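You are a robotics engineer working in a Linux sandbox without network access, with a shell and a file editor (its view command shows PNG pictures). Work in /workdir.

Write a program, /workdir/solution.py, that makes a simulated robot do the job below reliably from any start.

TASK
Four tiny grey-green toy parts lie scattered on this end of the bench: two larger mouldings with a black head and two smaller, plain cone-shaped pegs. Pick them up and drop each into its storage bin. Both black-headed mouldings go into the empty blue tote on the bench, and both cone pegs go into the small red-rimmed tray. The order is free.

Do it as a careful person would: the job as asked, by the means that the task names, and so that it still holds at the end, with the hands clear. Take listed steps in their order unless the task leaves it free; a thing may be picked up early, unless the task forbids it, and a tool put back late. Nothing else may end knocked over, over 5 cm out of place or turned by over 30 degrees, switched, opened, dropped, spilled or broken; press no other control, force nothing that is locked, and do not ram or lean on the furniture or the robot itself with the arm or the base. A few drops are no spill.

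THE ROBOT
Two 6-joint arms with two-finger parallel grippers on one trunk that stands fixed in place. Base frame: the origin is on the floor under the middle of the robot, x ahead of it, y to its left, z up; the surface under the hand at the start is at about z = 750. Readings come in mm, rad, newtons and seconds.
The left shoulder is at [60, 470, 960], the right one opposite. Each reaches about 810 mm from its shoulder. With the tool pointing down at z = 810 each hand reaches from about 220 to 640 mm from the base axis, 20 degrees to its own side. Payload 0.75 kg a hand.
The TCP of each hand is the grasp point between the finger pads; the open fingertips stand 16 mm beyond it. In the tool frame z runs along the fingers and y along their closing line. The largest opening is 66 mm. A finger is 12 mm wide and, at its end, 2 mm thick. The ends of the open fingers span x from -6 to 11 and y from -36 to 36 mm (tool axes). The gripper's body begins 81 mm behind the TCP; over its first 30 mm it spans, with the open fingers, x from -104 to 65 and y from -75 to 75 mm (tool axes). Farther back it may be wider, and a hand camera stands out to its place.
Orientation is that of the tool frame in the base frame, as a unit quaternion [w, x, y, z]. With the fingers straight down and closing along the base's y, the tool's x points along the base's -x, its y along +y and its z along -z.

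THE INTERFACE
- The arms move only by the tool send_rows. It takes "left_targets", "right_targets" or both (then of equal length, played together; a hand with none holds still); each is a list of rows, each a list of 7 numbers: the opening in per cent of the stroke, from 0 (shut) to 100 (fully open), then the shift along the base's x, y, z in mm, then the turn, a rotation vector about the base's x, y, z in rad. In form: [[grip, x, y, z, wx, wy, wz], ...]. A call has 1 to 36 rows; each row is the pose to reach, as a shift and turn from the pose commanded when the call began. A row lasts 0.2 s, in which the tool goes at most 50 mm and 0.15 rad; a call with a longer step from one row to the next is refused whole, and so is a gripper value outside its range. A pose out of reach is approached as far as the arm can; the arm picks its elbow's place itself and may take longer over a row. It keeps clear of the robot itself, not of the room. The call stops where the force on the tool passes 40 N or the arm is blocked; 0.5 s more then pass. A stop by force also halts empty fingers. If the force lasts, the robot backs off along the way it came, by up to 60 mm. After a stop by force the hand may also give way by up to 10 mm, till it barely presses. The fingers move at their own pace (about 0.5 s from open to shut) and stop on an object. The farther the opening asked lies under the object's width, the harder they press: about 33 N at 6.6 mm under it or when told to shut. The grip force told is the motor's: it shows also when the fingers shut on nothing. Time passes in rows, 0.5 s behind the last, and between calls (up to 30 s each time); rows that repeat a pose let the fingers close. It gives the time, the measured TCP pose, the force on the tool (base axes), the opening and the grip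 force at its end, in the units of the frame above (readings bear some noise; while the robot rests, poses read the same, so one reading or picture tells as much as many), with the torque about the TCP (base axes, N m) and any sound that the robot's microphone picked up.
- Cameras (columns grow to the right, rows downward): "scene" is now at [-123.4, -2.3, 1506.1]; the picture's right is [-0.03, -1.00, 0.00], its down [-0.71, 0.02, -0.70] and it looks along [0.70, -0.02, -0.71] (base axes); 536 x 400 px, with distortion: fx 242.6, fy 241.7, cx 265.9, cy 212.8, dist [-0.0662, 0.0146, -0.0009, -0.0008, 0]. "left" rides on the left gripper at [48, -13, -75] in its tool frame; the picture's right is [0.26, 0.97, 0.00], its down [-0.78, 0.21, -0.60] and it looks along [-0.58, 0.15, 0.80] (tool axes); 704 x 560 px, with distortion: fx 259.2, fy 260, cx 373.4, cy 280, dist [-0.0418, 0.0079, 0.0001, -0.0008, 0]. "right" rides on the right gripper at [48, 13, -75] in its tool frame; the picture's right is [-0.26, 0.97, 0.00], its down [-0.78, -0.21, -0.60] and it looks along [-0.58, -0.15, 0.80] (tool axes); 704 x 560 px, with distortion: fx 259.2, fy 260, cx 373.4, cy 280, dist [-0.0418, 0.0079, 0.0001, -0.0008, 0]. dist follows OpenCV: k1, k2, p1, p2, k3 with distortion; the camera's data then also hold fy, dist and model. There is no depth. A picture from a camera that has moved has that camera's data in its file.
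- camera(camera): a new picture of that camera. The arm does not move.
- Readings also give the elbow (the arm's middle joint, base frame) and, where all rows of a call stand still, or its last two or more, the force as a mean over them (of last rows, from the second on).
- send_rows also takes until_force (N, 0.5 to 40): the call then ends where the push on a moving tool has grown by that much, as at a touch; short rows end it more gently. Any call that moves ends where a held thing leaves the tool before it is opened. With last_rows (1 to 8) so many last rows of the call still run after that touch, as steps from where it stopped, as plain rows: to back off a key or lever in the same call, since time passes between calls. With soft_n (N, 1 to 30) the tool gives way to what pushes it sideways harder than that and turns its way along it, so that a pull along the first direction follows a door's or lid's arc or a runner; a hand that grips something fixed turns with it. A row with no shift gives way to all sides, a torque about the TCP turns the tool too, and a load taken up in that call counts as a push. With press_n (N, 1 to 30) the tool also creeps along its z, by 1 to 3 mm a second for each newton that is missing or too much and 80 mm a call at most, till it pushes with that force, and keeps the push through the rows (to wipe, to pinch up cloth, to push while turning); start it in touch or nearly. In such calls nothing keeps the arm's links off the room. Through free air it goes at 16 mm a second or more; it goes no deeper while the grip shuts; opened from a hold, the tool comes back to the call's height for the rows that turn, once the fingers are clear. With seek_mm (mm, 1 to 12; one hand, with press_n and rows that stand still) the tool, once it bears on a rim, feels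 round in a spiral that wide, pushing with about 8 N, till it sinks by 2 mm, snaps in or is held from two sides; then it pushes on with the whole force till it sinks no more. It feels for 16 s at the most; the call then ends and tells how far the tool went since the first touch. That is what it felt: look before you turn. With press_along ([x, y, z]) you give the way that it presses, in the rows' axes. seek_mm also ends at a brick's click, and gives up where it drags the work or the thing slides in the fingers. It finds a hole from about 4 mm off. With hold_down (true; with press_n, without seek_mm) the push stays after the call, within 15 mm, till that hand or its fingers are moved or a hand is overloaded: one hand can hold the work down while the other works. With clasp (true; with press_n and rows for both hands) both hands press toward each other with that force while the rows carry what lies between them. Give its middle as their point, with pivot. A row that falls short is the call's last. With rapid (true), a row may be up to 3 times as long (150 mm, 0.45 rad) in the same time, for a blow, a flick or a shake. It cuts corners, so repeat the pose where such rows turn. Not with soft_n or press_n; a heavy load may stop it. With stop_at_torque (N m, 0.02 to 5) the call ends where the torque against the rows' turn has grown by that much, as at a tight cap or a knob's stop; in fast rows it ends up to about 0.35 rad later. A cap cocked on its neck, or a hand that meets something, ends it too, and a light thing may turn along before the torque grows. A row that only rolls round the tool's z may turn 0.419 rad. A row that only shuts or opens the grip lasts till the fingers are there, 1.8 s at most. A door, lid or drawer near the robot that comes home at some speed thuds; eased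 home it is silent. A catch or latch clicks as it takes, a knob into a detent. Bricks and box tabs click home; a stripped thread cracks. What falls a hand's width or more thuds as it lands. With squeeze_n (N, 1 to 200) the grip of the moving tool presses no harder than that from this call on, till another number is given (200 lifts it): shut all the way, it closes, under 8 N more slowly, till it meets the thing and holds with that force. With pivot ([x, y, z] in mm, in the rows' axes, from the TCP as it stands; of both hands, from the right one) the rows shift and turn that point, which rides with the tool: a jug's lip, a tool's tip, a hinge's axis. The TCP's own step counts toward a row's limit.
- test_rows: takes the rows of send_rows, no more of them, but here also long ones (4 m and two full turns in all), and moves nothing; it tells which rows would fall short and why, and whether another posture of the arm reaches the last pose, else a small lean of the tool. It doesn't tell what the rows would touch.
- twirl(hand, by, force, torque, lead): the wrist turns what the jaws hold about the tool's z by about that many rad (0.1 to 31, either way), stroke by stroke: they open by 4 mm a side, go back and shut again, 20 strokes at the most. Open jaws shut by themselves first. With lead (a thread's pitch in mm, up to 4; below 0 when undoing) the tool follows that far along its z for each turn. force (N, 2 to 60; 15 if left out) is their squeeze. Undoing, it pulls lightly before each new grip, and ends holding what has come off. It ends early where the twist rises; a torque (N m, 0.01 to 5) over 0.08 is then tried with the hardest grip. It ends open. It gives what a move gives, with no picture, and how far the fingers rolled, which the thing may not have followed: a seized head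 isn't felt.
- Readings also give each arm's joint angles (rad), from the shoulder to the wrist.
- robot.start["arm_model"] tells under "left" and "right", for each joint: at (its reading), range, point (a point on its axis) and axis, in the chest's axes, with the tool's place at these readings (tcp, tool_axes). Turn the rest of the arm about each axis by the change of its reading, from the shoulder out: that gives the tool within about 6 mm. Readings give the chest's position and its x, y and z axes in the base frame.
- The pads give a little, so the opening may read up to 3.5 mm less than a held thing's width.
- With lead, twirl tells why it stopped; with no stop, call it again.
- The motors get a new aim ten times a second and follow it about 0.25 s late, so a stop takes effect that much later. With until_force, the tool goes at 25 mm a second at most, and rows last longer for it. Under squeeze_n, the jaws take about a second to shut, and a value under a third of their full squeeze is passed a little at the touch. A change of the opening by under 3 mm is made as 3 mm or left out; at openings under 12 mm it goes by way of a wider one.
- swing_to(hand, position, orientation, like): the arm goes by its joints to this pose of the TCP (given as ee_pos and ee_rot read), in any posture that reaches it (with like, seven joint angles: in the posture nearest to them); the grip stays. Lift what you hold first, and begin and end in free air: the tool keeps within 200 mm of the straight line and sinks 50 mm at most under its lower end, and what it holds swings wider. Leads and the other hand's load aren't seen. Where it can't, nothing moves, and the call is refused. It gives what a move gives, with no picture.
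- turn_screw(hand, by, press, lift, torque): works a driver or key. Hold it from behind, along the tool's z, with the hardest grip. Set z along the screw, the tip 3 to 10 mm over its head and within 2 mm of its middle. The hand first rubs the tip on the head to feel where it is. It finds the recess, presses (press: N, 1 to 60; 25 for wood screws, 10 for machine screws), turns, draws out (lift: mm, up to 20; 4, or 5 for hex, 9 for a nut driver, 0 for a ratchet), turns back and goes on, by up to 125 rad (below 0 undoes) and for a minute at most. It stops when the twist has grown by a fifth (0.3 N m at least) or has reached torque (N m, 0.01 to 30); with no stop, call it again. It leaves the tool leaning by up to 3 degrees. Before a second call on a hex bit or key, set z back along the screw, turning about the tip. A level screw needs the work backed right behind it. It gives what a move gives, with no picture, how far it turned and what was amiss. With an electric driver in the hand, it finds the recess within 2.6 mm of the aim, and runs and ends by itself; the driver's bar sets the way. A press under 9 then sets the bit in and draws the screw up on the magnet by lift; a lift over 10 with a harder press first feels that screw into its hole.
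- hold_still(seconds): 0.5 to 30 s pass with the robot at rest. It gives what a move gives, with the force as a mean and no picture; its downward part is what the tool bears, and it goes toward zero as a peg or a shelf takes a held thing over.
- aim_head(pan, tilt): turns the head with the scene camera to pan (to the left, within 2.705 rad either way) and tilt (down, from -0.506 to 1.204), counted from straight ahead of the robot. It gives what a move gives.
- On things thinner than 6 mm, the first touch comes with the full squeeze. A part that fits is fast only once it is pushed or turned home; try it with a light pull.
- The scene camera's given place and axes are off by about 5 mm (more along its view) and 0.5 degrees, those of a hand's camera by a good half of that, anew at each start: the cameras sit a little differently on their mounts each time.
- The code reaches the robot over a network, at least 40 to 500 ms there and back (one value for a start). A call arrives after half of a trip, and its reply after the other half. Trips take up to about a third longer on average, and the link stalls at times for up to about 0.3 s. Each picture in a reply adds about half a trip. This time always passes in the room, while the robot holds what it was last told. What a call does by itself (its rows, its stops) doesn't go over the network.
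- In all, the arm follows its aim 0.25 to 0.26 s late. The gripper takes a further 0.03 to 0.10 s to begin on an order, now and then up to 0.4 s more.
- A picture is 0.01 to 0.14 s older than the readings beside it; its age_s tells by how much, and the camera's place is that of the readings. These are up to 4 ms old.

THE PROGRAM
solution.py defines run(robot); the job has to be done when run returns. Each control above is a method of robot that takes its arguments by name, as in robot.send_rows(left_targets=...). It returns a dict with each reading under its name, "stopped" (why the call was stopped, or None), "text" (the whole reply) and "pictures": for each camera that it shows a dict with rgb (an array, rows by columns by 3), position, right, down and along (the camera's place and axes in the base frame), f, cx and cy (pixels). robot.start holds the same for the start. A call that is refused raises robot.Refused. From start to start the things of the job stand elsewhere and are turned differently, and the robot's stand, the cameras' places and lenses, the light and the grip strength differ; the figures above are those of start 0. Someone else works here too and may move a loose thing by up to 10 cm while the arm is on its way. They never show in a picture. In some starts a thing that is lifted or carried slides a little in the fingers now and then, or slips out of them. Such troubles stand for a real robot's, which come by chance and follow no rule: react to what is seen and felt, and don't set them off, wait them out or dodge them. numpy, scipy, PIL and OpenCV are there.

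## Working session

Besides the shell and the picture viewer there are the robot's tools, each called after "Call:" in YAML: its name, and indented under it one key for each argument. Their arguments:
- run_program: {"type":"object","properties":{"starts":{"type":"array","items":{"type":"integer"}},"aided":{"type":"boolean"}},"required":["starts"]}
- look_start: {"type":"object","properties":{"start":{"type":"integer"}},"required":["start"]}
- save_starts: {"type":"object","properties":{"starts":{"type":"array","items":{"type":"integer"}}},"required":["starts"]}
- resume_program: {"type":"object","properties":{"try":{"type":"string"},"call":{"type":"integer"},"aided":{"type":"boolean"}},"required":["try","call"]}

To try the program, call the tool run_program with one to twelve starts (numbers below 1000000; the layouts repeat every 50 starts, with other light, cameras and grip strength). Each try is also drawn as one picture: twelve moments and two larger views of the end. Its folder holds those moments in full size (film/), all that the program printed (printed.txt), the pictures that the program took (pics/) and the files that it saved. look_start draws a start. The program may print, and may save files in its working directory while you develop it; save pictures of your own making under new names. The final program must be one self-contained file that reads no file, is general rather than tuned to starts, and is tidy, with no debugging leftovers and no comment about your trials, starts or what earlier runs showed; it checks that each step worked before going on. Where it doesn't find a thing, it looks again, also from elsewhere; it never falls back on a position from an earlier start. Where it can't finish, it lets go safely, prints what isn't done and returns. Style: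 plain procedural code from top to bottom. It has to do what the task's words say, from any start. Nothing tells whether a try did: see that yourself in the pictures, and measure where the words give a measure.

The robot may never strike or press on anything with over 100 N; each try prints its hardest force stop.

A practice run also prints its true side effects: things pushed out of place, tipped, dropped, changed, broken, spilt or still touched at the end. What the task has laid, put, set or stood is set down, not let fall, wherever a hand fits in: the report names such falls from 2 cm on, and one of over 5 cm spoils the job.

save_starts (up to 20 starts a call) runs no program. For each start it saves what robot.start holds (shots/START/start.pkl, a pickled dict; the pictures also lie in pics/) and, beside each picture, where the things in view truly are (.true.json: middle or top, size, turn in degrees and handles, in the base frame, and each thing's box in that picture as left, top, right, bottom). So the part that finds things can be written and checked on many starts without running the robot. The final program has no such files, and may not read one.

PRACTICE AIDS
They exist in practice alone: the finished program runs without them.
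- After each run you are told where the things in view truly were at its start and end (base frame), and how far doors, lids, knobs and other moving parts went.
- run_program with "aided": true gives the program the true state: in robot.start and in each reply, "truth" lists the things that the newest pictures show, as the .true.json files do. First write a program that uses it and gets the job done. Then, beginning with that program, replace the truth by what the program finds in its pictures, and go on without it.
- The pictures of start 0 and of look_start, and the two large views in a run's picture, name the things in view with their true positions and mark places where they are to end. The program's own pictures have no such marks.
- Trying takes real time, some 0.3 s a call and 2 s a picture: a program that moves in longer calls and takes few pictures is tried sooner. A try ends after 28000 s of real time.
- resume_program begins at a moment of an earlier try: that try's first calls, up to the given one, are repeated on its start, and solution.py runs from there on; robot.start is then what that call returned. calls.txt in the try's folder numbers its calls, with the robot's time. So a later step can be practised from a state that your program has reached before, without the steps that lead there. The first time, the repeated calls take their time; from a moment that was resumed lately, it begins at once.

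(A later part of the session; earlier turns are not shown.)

```bash
cd /workdir && wc -l main.py && sed -n 1,480p main.py
```

```text
938 main.py
"""Puts the two black-headed mouldings into the blue tote and the two cone pegs into the red-rimmed tray.

Lengths are in mm. A hand's pose is the place of the middle of its fingertips and its axes, in the base frame.
"""
from itertools import product
from types import SimpleNamespace

import cv2
import numpy as np
from scipy.optimize import least_squares
from scipy.spatial.transform import Rotation

# The bench
MAT_Z = 753.0
PART_Z = 756.5
BIN_FLOOR_Z = 756.0
RELEASE_GAP = 6.0
EACH_KIND = 2
ROUNDS = 7

# The robot; points of the hand are in its tool frame
STROKE = 66.0
GRIP_OPENING = 28.0
OVERLAP = 1.8
HOLD_N = 2
OPEN_N = 7
ARM_LENGTH = 606.0
WRIST_REACH = 555.0
TRUNK_FRONT = 136.0
TIP = np.array([3.5, 0.0, 15.5])
TIP_CORNER = np.array([8.5, 0.0, 15.5])
WRIST = np.array([0.0, 0.0, -200.0])
DOWN = np.diag([-1.0, 1.0, -1.0])
FINGER = np.array([(-56, -28, 28, 25), (-10, -12, 14, 10), (15.5, -2.5, 9, 2.5)])  # z, least x, most x, thickness

# The ways a part can rest. It consists of convex pieces, each the hull of discs (x, y, height, radius).
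# Its width between the fingers and the cost of that grip go by the twist from its x to the closing line.
# The hand tips along with its x by dip; leaning it further costs lean_cost a degree.
SHAPES = [
    SimpleNamespace(  # flat, x toward the head
        kind="moulding", dip=0, lean_cost=0.05, twists=[0, 15, 30, 42, 55, 65, 78, 90],
        widths=[16.6, 16.2, 15.4, 15, 14, 13.4, 12.6, 12.4], costs=[1, 1.6, 5, 12, 6, 2.5, 0.6, 0],
        pieces=[[(x, y, height, r) for x, y, r in ((-4.8, 0, 3.7), (-0.9, 2.8, 3.3), (-0.9, -2.8, 3.3))
                 for height in (0.4, 4.4)], [(4.9, 0, 3.6, 2.8), (4.9, 0, 6.5, 2.8)]]),
    SimpleNamespace(  # lying, x toward the pin
        kind="peg", dip=3, lean_cost=0.25, twists=[0, 10, 25, 45, 90],
        widths=[13.1, 13.3, 13.3, 12, 11], costs=[0, 2, 10, 25, 25],
        pieces=[[(-5.8, 4.6, 2.6, 0.9), (-5.8, -4.6, 2.6, 0.9), (-5.5, 0, 6, 0.9), (-6.2, 0, 0.6, 0.9),
                 (1.7, 1.5, 1.9, 0.9), (1.7, -1.5, 1.9, 0.9)], [(1.7, 0, 1.9, 0.9), (5.6, 0, 1.6, 0.9)]]),
    SimpleNamespace(  # standing on its oval base, x across the flat sides
        kind="peg", dip=0, lean_cost=0.15, twists=[0, 10, 25, 90], widths=[5.1, 5.1, 6, 10], costs=[0, 1, 12, 25],
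        pieces=[[(0, 3.2, 0.5, 1.8), (0, -3.2, 0.5, 1.8), (0, 1.1, 0.6, 2.8), (0, -1.1, 0.6, 2.8), (0, 0, 9.4, 1.6)],
                [(0, 0, 9.4, 0.9), (0, 0, 12.9, 0.9)]]),
]
PATCH_MM = 0.25
PATCH_GRID = np.dstack(np.meshgrid(*[np.arange(-64, 65) * PATCH_MM] * 2))
PATCH_RADIUS = np.linalg.norm(PATCH_GRID, axis=-1)
CIRCLE = np.c_[np.cos(np.arange(12) * np.pi / 6), np.sin(np.arange(12) * np.pi / 6)]


class Setback(Exception):
    """A step did not work out."""


# ---------------------------------------------------------------- poses and motion

def turn(vector):
    return Rotation.from_rotvec(vector).as_matrix()


def turn_between(axes, goal):
    return Rotation.from_matrix(goal @ axes.T).as_rotvec()


def attitude(yaw, lean=0.0):
    """Tool axes with the fingers down, tipped forward by lean and then turned by yaw (degrees)."""
    return turn([0, 0, np.radians(yaw)]) @ turn([0, -np.radians(lean), 0]) @ DOWN


def distance(a, b):
    return np.linalg.norm(np.subtract(a, b), axis=-1)


def read_pose(reading, name):
    w, x, y, z = reading[name + "_ee_rot"]
    return np.array(reading[name + "_ee_pos"], float), Rotation.from_quat([x, y, z, w]).as_matrix()


def camera_axes(picture):
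    return Rotation.from_matrix(np.array([picture["right"], picture["down"], picture["along"]]).T).as_matrix()


def new_arm(robot, name, side):
    picture = robot.start["pictures"][name]
    place, axes = read_pose(robot.start, name)
    model = robot.start["arm_model"][name]
    chest = np.array(robot.start["chest position"])
    return SimpleNamespace(
        robot=robot, name=name, side=side, model=model, chest=chest, shoulder=chest + model["point"][1],
        reading=robot.start, opening=STROKE, squeeze=OPEN_N, parked=False, cast=np.zeros(2), offsets=np.zeros(6), tracks=[],
        mount_place=axes.T @ (picture["position"] - place), mount_axes=axes.T @ camera_axes(picture),
        mount_shift=np.zeros(3), mount_known=False, last_grip=None)


def other_arm(job, arm):
    return next(other for other in job.arms if other is not arm)


def joint_lines(arm):
    """A point on each joint's axis and its direction, in the base frame."""
    lines, axes, origin = [], np.eye(3), arm.chest
    for at, point, axis, angle in zip(arm.model["at"], np.array(arm.model["point"]), np.array(arm.model["axis"]),
                                      arm.reading[arm.name + "_joint angles"]):
        if axis.any():
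            lines.append([origin + axes @ point, axes @ axis])
            step = turn(axis * (angle - at))
            origin, axes = origin + axes @ (point - step @ point), axes @ step
    return np.array(lines)


def pose_error(lines, offsets):
    """The rigid motion (turn, shift) from a read pose to the true one, given the joints' offsets."""
    axes, shift = np.eye(3), np.zeros(3)
    for j in reversed(range(6)):
        point, step = lines[..., j, 0, :], turn(lines[..., j, 1, :] * offsets[j])
        axes, shift = step @ axes, point + (step @ (shift - point)[..., None])[..., 0]
    return axes, shift


def tip_pose(arm):
    place, axes = read_pose(arm.reading, arm.name)
    error, shift = pose_error(joint_lines(arm), arm.offsets)
    return error @ (place + axes @ TIP) + shift, error @ axes


def row_to(arm, tip, axes):
    """The shift and turn that take the hand from where it is to this pose."""
    place, now = read_pose(arm.reading, arm.name)
    error, shift = pose_error(joint_lines(arm), arm.offsets)
    axes, tip = error.T @ axes, error.T @ (tip - shift)
    return np.r_[tip - axes @ TIP - place, turn_between(now, axes)]


def targets(arm, rows):
    return {arm.name + "_targets": [[100 * arm.opening / STROKE, *map(float, row)] for row in rows]}


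def send(arm, rows):
    arm.parked = False
    arm.reading = arm.robot.send_rows(**targets(arm, rows), squeeze_n=arm.squeeze)
    if arm.reading["stopped"]:
        raise Setback(arm.reading["stopped"])


def move(arm, tip, axes, step=25.0):
    row = row_to(arm, tip, axes)
    count = int(np.clip(np.ceil(max(np.linalg.norm(row[:3]) / step, np.linalg.norm(row[3:]) / 0.1)), 1, 34))
    send(arm, [row * min(1, i / count) for i in range(1, count + 3)])


def reach(arm, tip, axes, step=25.0):
    """Moves to a pose, and again where friction has left the hand short of it."""
    for _ in range(4):
        move(arm, tip, axes, step)
        miss = distance(tip_pose(arm)[0], tip)
        if miss < 9:
            return
    if miss > 20:
        raise Setback(f"the {arm.name} hand stays {miss:.0f} mm short of its aim")


def set_opening(arm, opening, squeeze=OPEN_N):
    arm.opening, arm.squeeze = opening, squeeze
    send(arm, np.zeros((3, 6)))


def ease_up(arm, step):
    send(arm, [[0, 0, step, 0, 0, 0]] * 3)


def grip_width(arm):
    return arm.reading[arm.name + "_grip_width"]


def push_down(arm):
    return arm.reading.get(arm.name + "_mean force", arm.reading[arm.name + "_contact_force"])[2]


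# ---------------------------------------------------------------- pictures

def take_view(robot, camera):
    picture = robot.camera(camera=camera)["pictures"][camera]
    logs = np.log(cv2.GaussianBlur(picture["rgb"].astype(np.float32), (0, 0), 0.6) + 12)
    return SimpleNamespace(
        red=logs[..., 0], green=logs[..., 1], blue=logs[..., 2], clear=np.ones(logs.shape[:2], bool),
        lens=np.array([[picture["f"], 0, picture["cx"]], [0, picture["fy"], picture["cy"]], [0, 0, 1]]),
        dist=np.array(picture["dist"], float), place=np.array(picture["position"], float), axes=camera_axes(picture))


def look(arm):
    """A picture from the hand's camera, with its corrected pose and a mask of what the fingers leave clear."""
    view = take_view(arm.robot, arm.name)
    view.lines, view.width = joint_lines(arm), grip_width(arm)
    view.read_axes = view.axes @ arm.mount_axes.T
    view.read_place = view.place - view.read_axes @ arm.mount_place
    correct_view(arm, view)
    clear = np.uint8(view.clear)
    for side in (-1, 1):
        pixels = project_tool(view, finger_points(view.width, side, FINGER[:, 0]))
        end = pixels[-4:].mean(0)
        outline = np.vstack([pixels, end + 4 * (pixels[:-4] - end)]).clip(-9000, 9000)
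        cv2.fillConvexPoly(clear, cv2.convexHull(np.int32(outline)), 0)
    view.clear = cv2.erode(clear, np.ones((3, 3)), borderValue=0) > 0
    return view


def correct_view(arm, view):
    error, shift = pose_error(view.lines, arm.offsets)
    view.tool_place, view.tool_axes = error @ view.read_place + shift, error @ view.read_axes
    view.place = view.tool_place + view.tool_axes @ (arm.mount_place + arm.mount_shift)
    view.axes = view.tool_axes @ arm.mount_axes
    return view


def project(view, points):
    local = (np.reshape(points, (-1, 3)) - view.place) @ view.axes
    x, y = (local[:, :2] / np.maximum(local[:, 2:], 1e-3)).T
    k1, k2, p1, p2, k3 = view.dist
    r = x * x + y * y
    gain = 1 + r * (k1 + r * (k2 + r * k3))
    bent = np.c_[x * gain + 2 * p1 * x * y + p2 * (r + 2 * x * x), y * gain + p1 * (r + 2 * y * y) + 2 * p2 * x * y]
    return bent * np.diag(view.lens)[:2] + view.lens[:2, 2]


def project_tool(view, points):
    return project(view, view.tool_place + np.reshape(points, (-1, 3)) @ view.tool_axes.T)


def rays_of(view, pixels):
    flat = cv2.undistortPoints(np.reshape(pixels, (-1, 1, 2)).astype(float), view.lens, view.dist)[:, 0]
    return np.c_[flat, np.ones(len(flat))]


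def on_plane(view, rays, z):
    rays = rays @ view.axes.T
    return view.place[:2] + rays[..., :2] * (z - view.place[2]) / np.minimum(rays[..., 2:], -1e-6)


def top_views(view, images, centre):
    """The images as seen from straight above, in a square round this place at the parts' height."""
    pixels = project(view, np.dstack([centre + PATCH_GRID, np.full_like(PATCH_RADIUS, PART_Z)]))
    pixels = np.float32(pixels.reshape(PATCH_GRID.shape).clip(-9000, 9000))
    return [cv2.remap(np.float32(image), pixels, None, cv2.INTER_LINEAR) for image in images]


# ---------------------------------------------------------------- calibration

def calibrate_mount(arm, views):
    """Finds the open fingertips in the pictures and shifts the camera's mount to match."""
    view = correct_view(arm, views[-1])
    light = np.mean([np.exp(np.max([v.red, v.green, v.blue], 0)) for v in views], 0)
    corners = np.array([TIP_CORNER + [0, side * view.width / 2, 0] for side in (-1, 1)])
    found = []
    for corner in corners:
        pixel, shank = project_tool(view, [corner, [0, corner[1], -15]])
        left, top = np.round(pixel).astype(int) - 28
        window = cv2.resize(light[top:top + 57, left:left + 57], None, fx=4, fy=4, interpolation=cv2.INTER_CUBIC)
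        dark, bright = np.percentile(window, [5, 70])
        finger = cv2.morphologyEx(np.uint8(window < 0.55 * dark + 0.45 * bright), cv2.MORPH_OPEN, np.ones((5, 5)))
        count, labels, stats, _ = cv2.connectedComponentsWithStats(finger)
        if count < 2:
            return
        points = (np.argwhere(labels == 1 + stats[1:, 4].argmax())[:, ::-1] + 0.5) / 4 - 0.5 + [left, top]
        found.append(points[(points @ (pixel - shank)).argmax()])
    fit = least_squares(lambda shift: (project_tool(view, corners - shift) - found).ravel(), np.zeros(3))
    dbg("mount", arm.name, fit.x, fit.fun)
    if np.linalg.norm(fit.fun) < 2.5 and np.abs(fit.x).max() < 10:
        arm.mount_shift, arm.mount_known = fit.x, True


def calibrate_joints(arm):
    """Fits the joints' offsets so that all sightings of a part that lay still meet at one place on the mat."""
    tracks = [track for track in arm.tracks if len(track) > 1][-12:]
    if not tracks:
        return
    sightings = [s for track in tracks for s in track]
    owner = np.repeat(np.arange(len(tracks)), [len(track) for track in tracks])
    lines = np.array([s.view.lines for s in sightings])
    origins = np.array([s.view.read_place + s.view.read_axes @ (arm.mount_place + arm.mount_shift) for s in sightings])
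    rays = np.array([s.view.read_axes @ arm.mount_axes @ s.ray for s in sightings])
    spread = np.radians([1.0, 0.8, 0.8, 3.0, 2.0, 3.0])

    def misfit(x):
        error, shift = pose_error(lines, x * spread)
        origin, ray = (error @ origins[..., None])[..., 0] + shift, (error @ rays[..., None])[..., 0]
        depth = (PART_Z - origin[:, 2]) / ray[:, 2]
        spots = origin[:, :2] + ray[:, :2] * depth[:, None]
        weights = 1 / (0.8 + 0.004 * depth / -ray[:, 2])
        means = np.array([np.average(spots[owner == k], 0, weights[owner == k] ** 2) for k in range(len(tracks))])
        return np.r_[((spots - means[owner]) * weights[:, None]).ravel(), x]

    fit = least_squares(misfit, arm.offsets / spread, loss="soft_l1")
    arm.offsets = fit.x * spread
    dbg("joints", arm.name, np.degrees(arm.offsets).round(1), len(sightings), fit.fun[:-6].std().round(2))


# ---------------------------------------------------------------- finding the parts

def tints(arm, view):
    """How far each pixel leans to cyan and to blue, with the camera's colour cast taken out."""
    cyan, blue = view.green - view.red, view.blue - view.green
    grey = view.clear & (view.green > np.log(80)) & (view.green < np.log(240)) & (abs(cyan) < 0.25) & (abs(blue) < 0.3)
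    if grey.sum() > 40000:
        arm.cast = np.array([np.median(cyan[grey]), np.median(blue[grey])])
    return cyan - arm.cast[0], blue - arm.cast[1]


def part_patch(view, cyan, blue, centre):
    """A top view that is 0 on grey or blue ground and about 0.2 on a part; None if the place is partly hidden."""
    cyan, blue, clear = top_views(view, (cyan, blue, view.clear), centre)
    if clear[PATCH_RADIUS < 8].mean() < 0.9:
        return None
    ground = (PATCH_RADIUS > 11) & (clear > 0.5)
    more_cyan, more_blue = cyan - np.median(cyan[ground]), blue - np.median(blue[ground])
    patch = -more_blue / 4 if np.median(blue[ground]) > 0.35 else more_cyan - np.maximum(more_blue, 0)
    return np.float32(patch.clip(0, 0.22) * (clear > 0.5))


def silhouette(shape, heading, slope):
    image = np.zeros((97, 97), np.uint8)
    axes = turn([0, 0, np.radians(heading)])[:2, :2]
    for piece in shape.pieces:
        points = np.vstack([axes @ [x, y] + slope * (MAT_Z + h - PART_Z) + r * CIRCLE for x, y, h, r in piece])
        cv2.fillConvexPoly(image, cv2.convexHull(np.int32(8 * (points / PATCH_MM + 48))), 255, cv2.LINE_AA, 3)
    return np.float32(image)


def match_shape(view, patch, centre, shape):
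    """The score, heading and place of the best fit of this shape's silhouette to a top view."""
    way = np.r_[centre, PART_Z] - view.place
    blur = 1.3 * np.linalg.norm(way) / view.lens[0, 0] / PATCH_MM
    fits = []
    for heading in range(0, 360, 5):
        template = cv2.GaussianBlur(silhouette(shape, heading, way[:2] / -way[2]), (0, 0), blur)
        scores = cv2.matchTemplate(patch, template, cv2.TM_CCOEFF_NORMED)
        _, score, _, at = cv2.minMaxLoc(scores)
        xy = centre + (np.array(at) - len(scores) // 2) * PATCH_MM
        fits.append(SimpleNamespace(shape=shape, score=score, heading=heading, xy=xy))
    return best_fit(fits)


def best_fit(fits, kind=None):
    return max((fit for fit in fits if kind in (None, fit.shape.kind)), key=lambda fit: fit.score)


def find_parts(arm, view):
    """Sightings of all parts that lie in full view. Their moulding_lead is above 0 for a moulding, below for a peg."""
    cyan, blue = tints(arm, view)
    teal = (cyan - np.maximum(blue, 0) > 0.08) & (blue < 0.4) & (view.green > np.log(34)) & view.clear
    _, _, stats, centres = cv2.connectedComponentsWithStats(np.uint8(teal))
    sightings = []
    for k in np.argsort(-stats[1:, 4])[:40] + 1:
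        centre = on_plane(view, rays_of(view, centres[k]), PART_Z)[0]
        if stats[k, 4] < 10 or centre[0] < TRUNK_FRONT or any(distance(centre, s.xy) < 10 for s in sightings):
            continue
        if distance(centre, view.place[:2]) > 1.4 * max(view.place[2] - PART_Z, 95):
            continue
        patch = part_patch(view, cyan, blue, centre)
        if patch is None or np.percentile(patch[PATCH_RADIUS < 8], 85) < 0.07:
            continue
        fits = [match_shape(view, patch, centre, shape) for shape in SHAPES]
        best = best_fit(fits)
        dbg("   blob", best.xy, "d %.0f" % distance(np.r_[centre, PART_Z], view.place), *["%s %.2f %d" % (k, f.score, f.heading) for k, f in zip("mps", fits)])
        if best.score > 0.8:
            ray = (np.r_[best.xy, PART_Z] - view.place) @ view.axes
            sightings.append(SimpleNamespace(
                view=view, xy=best.xy, ray=ray / np.linalg.norm(ray), range=np.linalg.norm(ray), score=best.score,
                fits=fits, moulding_lead=best_fit(fits, "moulding").score - best_fit(fits, "peg").score))
    return sightings


def spot_of(arm, sighting):
    return on_plane(correct_view(arm, sighting.view), sighting.ray, PART_Z)


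# ---------------------------------------------------------------- finding the bins

def new_bins():
    """Each kind's bin. Its sections (z, half width, half length) outline what is blue or red on it."""
    tote = SimpleNamespace(name="tote", half=np.array([100, 155]), rim=822, wall=22, band=None, pose=None,
                           sections=np.array([(821, 100, 155), (808, 100, 155), (794, 95, 152), (780, 92, 152),
                                              (766, 89, 152), (753, 86, 155)]))
    tray = SimpleNamespace(name="tray", half=np.array([55, 100]), rim=776, wall=10, band=3, pose=None,
                           sections=np.array([(775, 52, 97), (770, 53, 98)]))
    return {"moulding": tote, "peg": tray}


def outside(xy, pose, half):
    """Distance from a rectangle with round corners, negative inside it."""
    c, s = np.cos(pose[2]), np.sin(pose[2])
    q = np.abs((xy - pose[:2]) @ [[c, -s], [s, c]]) - half + 13
    return np.linalg.norm(np.maximum(q, 0), axis=-1) + np.minimum(q.max(-1), 0) - 13


def in_bin(box, xy):
    return outside(xy, box.pose, box.half) < -5


def bin_pixels(box, view):
    """1 where a pixel has the bin's colour, -1 where it surely has not, else 0."""
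    red, green, blue = view.red, view.green, view.blue
    if box.name == "tote":
        coloured, plain = (blue - red > 0.55) & (blue - green > 0.3) & (blue > np.log(55)), blue - red < 0.4
    else:
        coloured = (red - green > 0.25) & (red - blue > 0.2) & (green - blue < 0.4 * (red - green)) & (red > np.log(70))
        plain = red - green < 0.12
    return (1 * coloured - (plain & (green > np.log(75)))) * view.clear


def fit_bin(box, views, stride=3):
    """Moves the bin's pose to where its outline explains the pictures; tells whether it was seen."""
    spots, signs = [], []
    for view in views:
        sign = bin_pixels(box, view)[::stride, ::stride]
        rays = rays_of(view, np.argwhere(np.ones(sign.shape))[:, ::-1] * stride)
        spot = np.array([on_plane(view, rays, z) for z in box.sections[:, 0]])
        near = (sign.ravel() != 0) & (outside(spot[0], box.pose, box.half) < 125)
        spots.append(spot[:, near])
        signs.append(sign.ravel()[near])
    spots, signs = np.concatenate(spots, 1), np.concatenate(signs)
    if (signs > 0).sum() < 60:
        return False

    def misses(pose, every=1):
        gap = outside(spots[:, ::every], pose, box.sections[:, None, 1:])
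        gap = (gap if box.band is None else abs(gap) - box.band).min(0)
        return np.maximum(gap * signs[::every], 0)

    def refine(start):
        pose = least_squares(lambda pose: np.r_[4 * np.sqrt(np.log1p((misses(pose) / 4) ** 2)),
                                                (pose - start) * [2, 2, 500]], start, x_scale=[1, 1, 0.01], xtol=1e-4).x
        return pose, (misses(pose) > 6).sum() / (signs > 0).sum()

    old = box.pose
    pose, wrong = refine(old)
    if wrong > 0.06 or distance(pose[:2], old[:2]) > 25:
        every = 1 + len(signs) // 2500
        shift = min(product(range(-120, 121, 12), range(-120, 121, 12), [0]), key=lambda shift: (
            np.log1p((misses(old + shift, every) / 10) ** 2).sum() + 0.1 * np.linalg.norm(shift)))
        pose, wrong = min((pose, wrong), refine(old + shift), key=lambda fit: fit[1])
    dbg("   bin", box.name, pose * [1, 1, 57.3], "from", old * [1, 1, 57.3], "wrong %.2f n %d" % (wrong, (signs > 0).sum()))
    if wrong < 0.2:
        box.pose = pose
    return wrong < 0.2


def find_bins(job):
    """Finds both bins with the head's camera, turning the head if one is not in sight."""
    for aim in (None, (0.0, 0.8), (0.3, 0.7), (-0.3, 0.7)):
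        if aim:
            job.robot.aim_head(pan=aim[0], tilt=aim[1])
        view = take_view(job.robot, "scene")
        rays = rays_of(view, np.argwhere(view.clear)[:, ::-1])
        found = 0
        for box in job.bins.values():
            spots = on_plane(view, rays[bin_pixels(box, view).ravel() > 0], box.rim - 10)
            spots = spots[(abs(spots - [530, 50]) < [230, 420]).all(1)]
            if len(spots):
                box.pose = np.r_[np.median(spots, 0), 0]
                found += fit_bin(box, [view], 1)
        if found == len(job.bins):
            return
    raise Setback("the tote and the tray were not both found")


# ---------------------------------------------------------------- room and reach

def finger_points(opening, side, levels):
    sections = np.array([np.interp(levels, FINGER[:, 0], column) for column in FINGER.T[1:]]).T
    return np.array([(x, side * (opening / 2 + y), z) for z, (least, most, thick) in zip(levels, sections)
```

```bash
cd /workdir && sed -n 480,960p main.py
```

```text
    return np.array([(x, side * (opening / 2 + y), z) for z, (least, most, thick) in zip(levels, sections)
                     for x in (least, most) for y in (0, thick)])


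def hand_points(tips, axes, opening=GRIP_OPENING):
    """Points on the fingers, the gripper's body, its rail and the camera, for each of these poses."""
    fingers = [finger_points(opening, side, np.linspace(15.5, -81, 13)) for side in (-1, 1)]
    body = list(product(np.linspace(-104, 65, 11), np.linspace(-75, 75, 9), [-81]))
    others = [(0, -100, -120), (0, 100, -120), *product([64], [-35, 0, 35], [-62])]
    return np.asarray(tips)[..., None, :] + (np.vstack([*fingers, body, others]) - TIP) @ np.swapaxes(axes, -1, -2)


def from_wall(box, points):
    return abs(outside(points[..., :2], box.pose, box.half) + box.wall / 2) - box.wall / 2


def room_for(job, tips, axes, parts=()):
    """The least gap between the hand and the bins, the trunk or these parts, for each pose."""
    points = hand_points(tips, axes)
    gaps = [points[..., 0] - TRUNK_FRONT]
    gaps += [np.maximum(from_wall(box, points), points[..., 2] - box.rim) for box in job.bins.values()]
    gaps += [np.maximum(distance(points[..., :2], part.xy) - 4, points[..., 2] - MAT_Z) for part in parts]
    return np.min(gaps, 0).min(-1)


def wrist_from_shoulder(arm, tips, axes):
    return tips + axes @ (WRIST - TIP) - arm.shoulder


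def stretch(arm, tips, axes):
    """How far the wrist lies beyond its easy reach."""
    return np.linalg.norm(wrist_from_shoulder(arm, tips, axes), axis=-1) - WRIST_REACH


def wrist_bend(arm, tips, axes):
    """By how many degrees the hand points down more steeply than the forearm; a straight wrist cannot steer."""
    wrist = wrist_from_shoulder(arm, tips, axes)
    span, level = np.linalg.norm(wrist, axis=-1), np.linalg.norm(wrist[:, :2], axis=-1)
    forearm = np.arccos(np.minimum(span / ARM_LENGTH, 1)) - np.arctan2(wrist[:, 2], level)
    return np.degrees(np.arctan2(-axes[:, 2, 2], (axes[:, :2, 2] * wrist[:, :2]).sum(1) / level) - forearm)


def best_poses(job, arm, tips, axes, costs, parts):
    """The poses that the arm reaches with room to spare, best first."""
    tips, axes = np.array(tips), np.array(axes)
    room, over, bend = room_for(job, tips, axes, parts), stretch(arm, tips, axes), wrist_bend(arm, tips, axes)
    costs = (costs + np.interp(room, [5, 10, 20], [8, 3, 0]) + np.interp(over, [-25, 0, 25], [0, 1, 5])
             + np.interp(bend, [5, 12, 22], [10, 3, 0]))
    return [SimpleNamespace(tip=tips[k], axes=axes[k], cost=costs[k], room=room[k])
            for k in np.argsort(costs) if room[k] > 5 and over[k] < 25 and bend[k] > 5]


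def first_in_reach(arm, poses):
    for pose in poses[:40:2]:
        rows = [row_to(arm, pose.tip + [0, 0, rise], pose.axes) for rise in (100, 0)]
        if "would fall short" not in arm.robot.test_rows(**targets(arm, rows))["text"]:
            return pose
    raise Setback(f"the {arm.name} hand has no clear way there")


def grips(job, arm, part):
    """The ways for this arm to grip the part."""
    now, fit, middle = tip_pose(arm)[1], best_fit(part.fits, part.kind), -27 * arm.side
    dip = turn(turn([0, 0, np.radians(fit.heading)]) @ [0, np.radians(fit.shape.dip), 0])
    tips, axes, costs = [], [], []
    for twist, lean in product(range(-90, 90, 5), (0, 8, 15, 22, 30, 36, -10, -20)):
        yaw = middle + (fit.heading + twist - middle) % 180 - 90
        if abs(yaw - middle) < 88:
            ahead = turn([0, 0, np.radians(yaw)])[:2, 0] * 7 * np.sin(np.radians(lean))
            tips.append(np.r_[part.xy + ahead, MAT_Z])
            axes.append(dip @ attitude(yaw, lean))
            costs.append(np.interp(abs(twist), fit.shape.twists, fit.shape.costs) + fit.shape.lean_cost * max(lean, -1.5 * lean)
                         + 0.2 * np.linalg.norm(turn_between(now, axes[-1])))
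    return best_poses(job, arm, tips, axes, np.array(costs), [p for p in job.parts if p is not part])


def releases(job, arm, part, spots, middle, heights):
    """The ways for this arm to let the part go at one of these spots: best low, near the middle, apart from others."""
    others = [p for p in job.parts if p is not part]
    spot_costs = [0.015 * distance(spot, middle) + 0.1 * sum(max(50 - distance(spot, p.xy), 0) for p in others)
                  for spot in spots]
    outward = np.degrees(np.arctan2(*(middle - arm.shoulder[:2])[::-1]))
    tips, axes, costs = [], [], []
    for swing, lean in product((0, -18, 18, -36, 36), (0, 8, 16, 24, 32, 38)):
        pose = attitude(outward + swing, lean)
        for (spot, cost), z in product(zip(spots, spot_costs), heights):
            tips.append(np.r_[spot, z])
            axes.append(pose)
            costs.append(cost + 0.03 * lean + 0.005 * abs(swing) + np.interp(z - heights[0], [0, 20, 40], [0, 3, 12]))
    return best_poses(job, arm, tips, axes, np.array(costs), others)


def bin_releases(job, arm, part):
    box = job.bins[part.kind]
    steps = np.array(list(product(np.linspace(-1, 1, 5), np.linspace(-1, 1, 8)))) * (box.half - box.wall - 32)
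    spots = box.pose[:2] + steps @ turn([0, 0, box.pose[2]])[:2, :2].T
    return releases(job, arm, part, spots, box.pose[:2], BIN_FLOOR_Z + np.array([0, 8, 16, 24, 36]))


def handover_releases(job, arm, part):
    """The ways to set the part down in front of the bins, where the other arm reaches it."""
    middle = np.array([front_of_bins(job) - 110, 0])
    spots = [spot for spot in middle + list(product(range(-40, 41, 20), range(-150, 151, 25)))
             if stretch(other_arm(job, arm), np.r_[spot, MAT_Z], attitude(0)) < -15]
    return releases(job, arm, part, spots, middle, [MAT_Z]) if spots else []


def front_of_bins(job):
    return min(box.pose[0] - box.half[0] for box in job.bins.values())


def travel(job, arm, tip, axes):
    """Goes up as far as the bins on the way require, across, and down to the pose."""
    here, now = tip_pose(arm)
    shares = np.linspace(0, 1, 25)[:, None]
    points = hand_points((here + shares * (tip - here)) * [1, 1, 0], turn(shares * turn_between(now, axes)) @ now, STROKE)
    tops = np.max([np.where(from_wall(box, points) < 20, box.rim, MAT_Z) for box in job.bins.values()], 0)
    safe_z = (tops - points[..., 2]).max() + 35
    if here[2] < safe_z - 5:
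        reach(arm, np.r_[here[:2], safe_z], now, 12)
    reach(arm, np.r_[tip[:2], max(tip[2], safe_z)], axes)
    if tip[2] < safe_z - 5:
        move(arm, tip, axes, 12)


def park(arm):
    """Lifts the hand clear of everything and takes it to its own side."""
    if not arm.parked:
        here, now = tip_pose(arm)
        if here[2] < 880:
            reach(arm, np.r_[here[:2], 890], now)
        arm.opening = STROKE
        reach(arm, np.array([280, 340 * arm.side, 960]), attitude(0))
        arm.parked = True


# ---------------------------------------------------------------- taking stock

def bin_on_side(job, side):
    return max(job.bins.values(), key=lambda box: box.pose[1] * side)


def viewpoints(job, arm, wide):
    """Poses from which to see this arm's half of the bench and into the bin on it."""
    x, y, _ = bin_on_side(job, arm.side).pose
    front = max(front_of_bins(job), 370)
    poses = [(front - 100, y, 960, 0, 0), (front - 60, y - 50, 900, 30, 0), (front - 100, y + 40, 870, -30, 0),
             (x - 10, y, 950, 0, 12)]
    if wide:
        poses += [(x + 60, y + 30 * arm.side, 960, 0, 30), (x, y - 140 * arm.side, 930, -30 * arm.side, 15),
                  (front - 20, y - 150 * arm.side, 900, 0, 0), (front - 130, y + 110 * arm.side, 930, 0, 0)]
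    for *tip, yaw, lean in poses:
        tip, axes = np.array(tip, float), attitude(yaw, lean)
        while stretch(arm, tip, axes) > -5:
            tip[:2] -= 0.01 * wrist_from_shoulder(arm, tip, axes)[:2]
        yield tip, axes


def survey(job, arm, wide):
    """Looks the arm's half of the bench over, calibrates the arm on what it sees and returns the parts' tracks."""
    park(other_arm(job, arm))
    arm.opening = STROKE
    views, tracks = [], []
    for tip, axes in viewpoints(job, arm, wide):
        travel(job, arm, tip, axes)
        views.append(look(arm))
    if not arm.mount_known:
        calibrate_mount(arm, views[:3])
    for view in views:
        for sighting in find_parts(arm, correct_view(arm, view)):
            gaps = [distance(spot_of(arm, track[-1]), sighting.xy) if track[-1].view is not view else np.inf
                    for track in tracks]
            if min(gaps, default=np.inf) < 22:
                tracks[np.argmin(gaps)].append(sighting)
            else:
                tracks.append([sighting])
                arm.tracks.append(tracks[-1])
        calibrate_joints(arm)
    for box in job.bins.values():
        fit_bin(box, [correct_view(arm, view) for view in views], 4)
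    for track in tracks:
        for sighting in track:
            sighting.xy = spot_of(arm, sighting)
    return [track for track in tracks if not in_bin(bin_on_side(job, -arm.side), track[0].xy)]


def new_part(job, sightings):
    """A part as these sightings show it. Lying in a bin counts a little for being of that bin's kind."""
    nearest = min(sightings, key=lambda s: s.range)
    lead = np.average([s.moulding_lead for s in sightings], weights=[s.score ** 8 / s.range ** 2 for s in sightings])
    lead += 0.08 * in_bin(job.bins["moulding"], nearest.xy) - 0.08 * in_bin(job.bins["peg"], nearest.xy)
    return SimpleNamespace(xy=nearest.xy, fits=nearest.fits, moulding_lead=lead)


def take_stock(job, wide):
    """Finds the bins and lists the parts afresh, with the kind, place and heading of each."""
    for arm in job.arms:
        park(arm)
    find_bins(job)
    groups = []
    for arm in job.arms:
        unmatched = list(groups)
        for track in survey(job, arm, wide):
            gaps = [distance(group[0].xy, track[0].xy) for group in unmatched]
            if min(gaps, default=np.inf) < 32:
                unmatched.pop(np.argmin(gaps)).extend(track)
            else:
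                groups.append(list(track))
    parts = [new_part(job, group) for group in groups if len(group) > 1 or group[0].score > 0.84]
    job.parts = sorted(parts, key=lambda part: part.moulding_lead)
    pegs = sum(part.moulding_lead < 0 for part in parts)
    if len(parts) <= 2 * EACH_KIND:
        pegs = np.clip(pegs, len(parts) - EACH_KIND, EACH_KIND)
    for k, part in enumerate(job.parts):
        part.kind = "peg" if k < pegs else "moulding"
        dbg("PART", part.kind, part.xy, best_fit(part.fits, part.kind).heading, "lead %.2f" % part.moulding_lead, "stored" if stored(job, part) else "")


def stored(job, part):
    return in_bin(job.bins[part.kind], part.xy)


# ---------------------------------------------------------------- moving one part

def follow_bins(job, view):
    """Refits the bins to a hand's picture, after the head's camera has shown whether one was moved far."""
    overview = take_view(job.robot, "scene")
    for box in job.bins.values():
        old = box.pose
        fit_bin(box, [overview], 1)
        if distance(box.pose[:2], old[:2]) < 35:
            box.pose = old
        fit_bin(box, [view])


def follow_part(job, arm, part, view, within):
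    """Finds the part again in a new picture."""
    others = [p.xy for p in job.parts if p is not part]
    sightings = [s for s in find_parts(arm, view) if distance(s.xy, part.xy) < within
                 and all(distance(s.xy, xy) > min(20, distance(s.xy, part.xy)) for xy in others)]
    if not sightings:
        return None
    sighting = min(sightings, key=lambda s: distance(s.xy, part.xy))
    part.xy, part.fits = sighting.xy, sighting.fits
    if sighting.score > 0.93 and abs(sighting.moulding_lead) > 0.06:
        part.kind = "moulding" if sighting.moulding_lead > 0 else "peg"
    return sighting


def choose_arm(job, part):
    """The arm that best grips the part and reaches its bin; else one that can pass it to the other."""
    choices = []
    for arm in job.arms:
        ways, ends = grips(job, arm, part), bin_releases(job, arm, part)
        if ways:
            choices.append((ways[0].cost + (ends[0].cost if ends else 20), arm))
            dbg("   arm", arm.name, "grip %.1f" % ways[0].cost, "end %.1f" % ends[0].cost if ends else "no end")
    if not choices:
        raise Setback("neither hand fits in")
    return min(choices, key=lambda choice: choice[0])[1]


def line_up(job, arm, part):
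    """Hovers over the part until a new picture bears the chosen grip out."""
    grip = first_in_reach(arm, grips(job, arm, part))
    for tries_left in (2, 1, 0):
        travel(job, arm, grip.tip + [0, 0, 95], grip.axes)
        view = look(arm)
        follow_bins(job, view)
        sighting = follow_part(job, arm, part, view, 130)
        if sighting is None:
            raise Setback("it is no longer where it was")
        better = first_in_reach(arm, grips(job, arm, part))
        same_turn = np.linalg.norm(turn_between(grip.axes, better.axes)) < 0.3
        dbg("grip", better.tip, Rotation.from_matrix(better.axes @ DOWN.T).as_euler("ZYX", degrees=True), "cost %.1f room %.0f" % (better.cost, better.room))
        if distance(better.tip, grip.tip) < 20 and (same_turn or not tries_left):
            return (better if same_turn else grip), sighting
        grip = better
    raise Setback("it does not lie still")


def touch_down(arm, xy, axes):
    """Sinks in small steps, steering as it goes, till the fingertips touch; then takes the weight off them."""
    free = max(push_down(arm), 5)
    for _ in range(25):
        z = tip_pose(arm)[0][2]
        move(arm, np.r_[xy, z - 2], axes)
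        dbg("   step", tip_pose(arm)[0] - np.r_[xy, 0], push_down(arm))
        if z - tip_pose(arm)[0][2] < 0.8 and push_down(arm) > free + 3:
            break
        if z < MAT_Z - 10:
            raise Setback("the fingers find no bench")
    for _ in range(10):
        ease_up(arm, 1.5)
        if push_down(arm) < free - 3.5:
            break
    dbg("   touch", tip_pose(arm)[0] - np.r_[xy, 0], push_down(arm))


def hover_z(pose, height):
    """The height for the middle of the fingertips at which their lowest corner is this far above the pose."""
    corners = np.vstack([finger_points(GRIP_OPENING, side, TIP[2:]) for side in (-1, 1)]) - TIP
    return pose.tip[2] + height - (corners @ pose.axes[2]).min()


def lower_onto(job, arm, part):
    """Brings the open fingers down round the part; gives the grip if the part then lies right between them."""
    grip, sighting = line_up(job, arm, part)
    if stored(job, part):
        raise Setback("it already lies in its bin")
    aim = grip.tip[:2] - part.xy
    track = [sighting]
    arm.tracks.append(track)
    for height, within in ((60, 12), (32, 7), (15, 5)):
        move(arm, np.r_[part.xy + aim, hover_z(grip, height)], grip.axes, 12)
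        sighting = follow_part(job, arm, part, look(arm), within)
        if sighting is None:
            return None
        track.append(sighting)
        calibrate_joints(arm)
        part.xy = spot_of(arm, sighting)
    touch_down(arm, part.xy + aim, grip.axes)
    sighting = follow_part(job, arm, part, look(arm), 6)
    tip, axes = tip_pose(arm)
    across, along, _ = axes.T @ np.r_[part.xy + aim - tip[:2], 0]
    dbg("between", sighting is not None, "%.1f %.1f z %.1f" % (across, along, tip[2]))
    return grip if sighting and abs(across) < 3 and abs(along) < 4.5 and tip[2] < hover_z(grip, 9) else None


def holding(arm):
    met = grip_width(arm) > arm.opening + 1.5 or arm.reading[arm.name + "_finger_force"] > 1
    return arm.squeeze == HOLD_N and met and grip_width(arm) < 20


def check_held(arm):
    if not holding(arm):
        raise Setback("it is not in the fingers")


def close_on(arm, fit):
    """Closes gently to just under the part's width, so that a part that slips is not wedged and shot out."""
    line = tip_pose(arm)[1][:, 1]
    twist = abs((np.degrees(np.arctan2(line[1], line[0])) - fit.heading + 90) % 180 - 90)
    width = np.interp(twist, fit.shape.twists, fit.shape.widths)
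    if fit.shape.dip:
        set_opening(arm, width + 4.5)
        tip, axes = tip_pose(arm)
        touch_down(arm, tip[:2], axes)
        dbg("narrowed", grip_width(arm))
    set_opening(arm, width - OVERLAP, HOLD_N)
    dbg("shut", grip_width(arm), "want %.1f" % width, push_down(arm))
    for _ in range(5):
        if grip_width(arm) > width + 1.5:
            ease_up(arm, 1.5)
            dbg("eased", grip_width(arm), push_down(arm))


def rise(arm, height):
    here, now = tip_pose(arm)
    move(arm, here + [0, 0, height], now, 6)


def pick_up(job, arm, part):
    """Grips and lifts the part. After a miss the hand rises before it opens: a finger may be resting on the part."""
    arm.opening = GRIP_OPENING
    for _ in range(6):
        arm.last_grip = lower_onto(job, arm, part)
        if arm.last_grip:
            close_on(arm, best_fit(part.fits, part.kind))
            rise(arm, 18)
            dbg("risen", grip_width(arm), tip_pose(arm)[0][2])
            if holding(arm):
                return
            set_opening(arm, GRIP_OPENING)
    raise Setback("the fingers get no hold of it")


def set_down(arm, pose):
    """From above the pose: lowers the part till the fingertips are just clear of it, and opens them."""
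    for height, step in ((30, 10), (14, 8), (RELEASE_GAP, 4)):
        move(arm, np.r_[pose.tip[:2], hover_z(pose, height)], pose.axes, step)
    dbg("release", tip_pose(arm)[0], "aim %.1f" % hover_z(pose, RELEASE_GAP), grip_width(arm), push_down(arm))
    set_opening(arm, GRIP_OPENING)


def put_down(job, arm, part):
    """Sets the part down in its bin or, where this arm does not reach that, on the mat for the other arm."""
    box = job.bins[part.kind]
    for _ in range(5):
        end = first_in_reach(arm, bin_releases(job, arm, part) or handover_releases(job, arm, part))
        dbg("end", end.tip, Rotation.from_matrix(end.axes @ DOWN.T).as_euler("ZYX", degrees=True), "cost %.1f room %.0f" % (end.cost, end.room))
        bound_for_bin = in_bin(box, end.tip[:2])
        travel(job, arm, np.r_[end.tip[:2], (box.rim if bound_for_bin else MAT_Z) + 40], end.axes)
        check_held(arm)
        follow_bins(job, look(arm))
        if in_bin(box, end.tip[:2]) == bound_for_bin and room_for(job, end.tip, end.axes) > min(end.room, 16) - 5:
            break
    else:
        raise Setback("its bin does not stand still")
    set_down(arm, end)
    part.xy = end.tip[:2]
    reach(arm, end.tip + [0, 0, 100], end.axes, 12)
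    if follow_part(job, arm, part, look(arm), 60) is None:
        raise Setback("it is not seen where it was let go")


def let_go_safely(job, arm):
    """After a setback: sets what the hand still holds back where it was taken from, and opens."""
    try:
        if holding(arm):
            travel(job, arm, arm.last_grip.tip + [0, 0, 45], arm.last_grip.axes)
            set_down(arm, arm.last_grip)
    finally:
        set_opening(arm, GRIP_OPENING)


def put_away(job, part):
    for _ in range(2):
        arm = choose_arm(job, part)
        park(other_arm(job, arm))
        dbg("FETCH", part.kind, part.xy, arm.name)
        try:
            pick_up(job, arm, part)
            put_down(job, arm, part)
        except (Setback, job.robot.Refused):
            let_go_safely(job, arm)
            raise
        if stored(job, part):
            return


def attempt(job, what, step, *arguments):
    try:
        step(*arguments)
        return True
    except (Setback, job.robot.Refused) as setback:
        print(f"{what}: {setback}")
        return False


def run(robot):
    job = SimpleNamespace(robot=robot, arms=[new_arm(robot, "left", 1), new_arm(robot, "right", -1)],
                          bins=new_bins(), parts=[])
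    wide, fruitless = False, 0
    for rounds_left in reversed(range(ROUNDS)):
        if not attempt(job, "Taking stock", take_stock, job, wide):
            continue
        loose = [part for part in job.parts if not stored(job, part)]
        wide = len(job.parts) < 2 * EACH_KIND and not loose
        fruitless += wide
        if not rounds_left or fruitless > 2 or not (loose or wide):
            break
        for part in sorted(loose, key=lambda part: -part.xy[1]):
            attempt(job, f"Putting a {part.kind} away", put_away, job, part)
    for arm in job.arms:
        attempt(job, f"Clearing the {arm.name} hand", park, arm)
    for kind, box in job.bins.items():
        count = sum(part.kind == kind and stored(job, part) for part in job.parts)
        print(f"{'Done' if count >= EACH_KIND else 'Not done'}: {count} of {EACH_KIND} {kind}s seen in the {box.name}.")
```

```bash
cd /workdir && ls runs | tail -20; cat exp10.py; cat cl4.py; cat rec.py
```

```text
010_start4
011_start0
011_start23
011_start5
012_start0
012_start23
013_start0
013_start17
013_start23
013_start4
014_start17
014_start4
015_start17
015_start4
016_start17
016_start4
017_start17
017_start4
018_start117
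018_start4

N = 44; CONDS = [(2, 3), (2, 5)]
def run(robot):
    job = SimpleNamespace(robot=robot, arms=[new_arm(robot, "left", 1), new_arm(robot, "right", -1)], bins=new_bins(), parts=[])
    take_stock(job, False)
    rng = np.random.default_rng(int(job.parts[0].xy[0]))
    arm = job.arms[0]; park(other_arm(job, arm))
    part = sorted([p for p in job.parts if p.kind == "peg"], key=lambda p: -p.xy[1])[0]
    globals()["follow_bins"] = lambda *a: None
    home = np.array([front_of_bins(job) - 110, part.xy[1] + 10])
    for n in range(N):
        sq, dip = CONDS[n % len(CONDS)]
        globals()["HOLD_N"] = sq; SHAPES[1].dip = dip
        dbg("TRIAL", n, sq, dip)
        try:
            pick_up(job, arm, part)
            rise(arm, 35)
            upright = grip_width(arm) < 7.5
            end = SimpleNamespace(tip=np.r_[home + rng.uniform(-12, 12, 2), MAT_Z], axes=attitude(rng.uniform(-70, 30), 0))
            move(arm, end.tip + [0, 0, 40], end.axes); dbg("carried", grip_width(arm))
            set_down(arm, end); part.xy = end.tip[:2]
        except (Setback, robot.Refused) as e:
            dbg("FAIL", e)
            set_opening(arm, GRIP_OPENING)
            travel(job, arm, np.r_[home + [40, -40], 930], attitude(0))
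            if "no clear" in str(e) or follow_part(job, arm, part, look(arm), 200) is None:
                take_stock(job, False); park(other_arm(job, arm))
                mine = [p for p in job.parts if p.kind == "peg" and not stored(job, p) and grips(job, arm, p)]
                if not mine: return
                part = min(mine, key=lambda p: distance(p.xy, home))
import pickle,numpy as np,re,glob,sys
from scipy.spatial.transform import Rotation
np.set_printoptions(precision=1,suppress=True,linewidth=220)
for run in sys.argv[1:]:
    L=pickle.load(open(run+'/log.pkl','rb')); tr=open(run+'/trace.txt').read().split('\n'); cond=''
    for j,l in enumerate(tr):
        if 'TRIAL' in l: cond=' '.join(l.split()[3:])
        m=re.match(r'\s*(\d+) shut',l)
        if not m: continue
        i=int(m.group(1)); name='left' if 'left_targets' in L[i][1] else 'right'
        r=L[i][2]; p=np.array(r[name+'_ee_pos']); w,x,y,z=r[name+'_ee_rot']; A=Rotation.from_quat([x,y,z,w]).as_matrix()
        ps=[t for t in L[i-1][2]['truth'] if 'peg' in t['name'] or 'mould' in t['name']]
        t0=min(ps,key=lambda t:np.linalg.norm(t['centre']-p)); others=[t['centre'] for t in ps if t is not t0]
        def peg(r):
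            q=np.array(r[name+'_ee_pos']); c=[t for t in r['truth'] if t['name']==t0['name'] and t['centre'] not in others]
            return min(c,key=lambda t:np.linalg.norm(t['centre']-q)) if c else dict(centre=[0,0,0],tilt=-1,yaw=0)
        bt=[x for x in tr[j-14:j] if 'between' in x][-1].split()[3:]
        off=90 if 'peg' in t0['name'] else 0; tw=lambda t,A:(np.degrees(np.arctan2(A[1,1],A[0,1]))-t['yaw']-off+90)%180-90
        ser=[]
        for k in range(i,min(i+12,len(L))):
            if L[k][0]!='send_rows': continue
            q=L[k][2]; t=peg(q); s='%d/%.1f'%(t['tilt'],q[name+'_grip_width'])
            if L[k][1][name+'_targets'][-1][0]>30:
                ser.append('open d=%.0f z%.0f'%(np.linalg.norm(np.subtract(t['centre'][:2],q[name+'_ee_pos'][:2])),t['centre'][2])); break
            if not ser or ser[-1]!=s: ser.append(s)
        u=peg(r)
        print(run[-2:],i,'[%s]'%cond,t0['name'][0],'tilt',t0['tilt'],'tw %.0f>%.0f'%(tw(t0,A),tw(u,A)),'f',r[name+'_finger_force'],'dz %.0f'%(u['centre'][2]-t0['centre'][2]),*bt[:2],'|',*ser)


import pickle as _pickle, traceback as _tb, builtins as _b, time as _time
np.set_printoptions(precision=1, suppress=True, linewidth=200)
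_inner = run


class _Rec:
    def __init__(s, robot):
        s._r = robot; s.start = robot.start; s.Refused = robot.Refused; s.log = [("start", {}, robot.start)]
    def __getattr__(s, n):
        f = getattr(s._r, n)
        def g(**k):
            if len(s.log) > 900: raise RuntimeError('cap')
            r = f(**k)
            q = {a: b for a, b in r.items() if a != "text" or n == "test_rows"}
            q["pictures"] = {c: {**p, "rgb": cv2.imencode(".png", np.ascontiguousarray(p["rgb"]))[1]} for c, p in r.get("pictures", {}).items()}
            s.log.append((n, k, q))
            if r.get("stopped"): dbg("   [stopped: %s]" % r["stopped"])
            if n == "test_rows" and "would fall" in r["text"]: dbg("   [test: %s]" % r["text"][:200])
            if "sound" in r.get("text", "").lower(): dbg("   [%s]" % [l for l in r["text"].split("\n") if "sound" in l.lower()])
            return r
        return g


def run(robot):
    rec = _Rec(robot)
    out = open("trace.txt", "w")
    def p(*a):
        _b.print("%3d" % (len(rec.log) - 1), *a, file=out); out.flush()
    def pr(*a):
        p("!!", *a); _b.print(*a)
    globals()["dbg"] = p; globals()["print"] = pr
    try:
        _inner(rec)
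    except Exception:
        p(_tb.format_exc()); _b.print(_tb.format_exc())
    finally:
        p("cpu %.0f" % _time.process_time())
        _pickle.dump(rec.log, open("log.pkl", "wb"))
```

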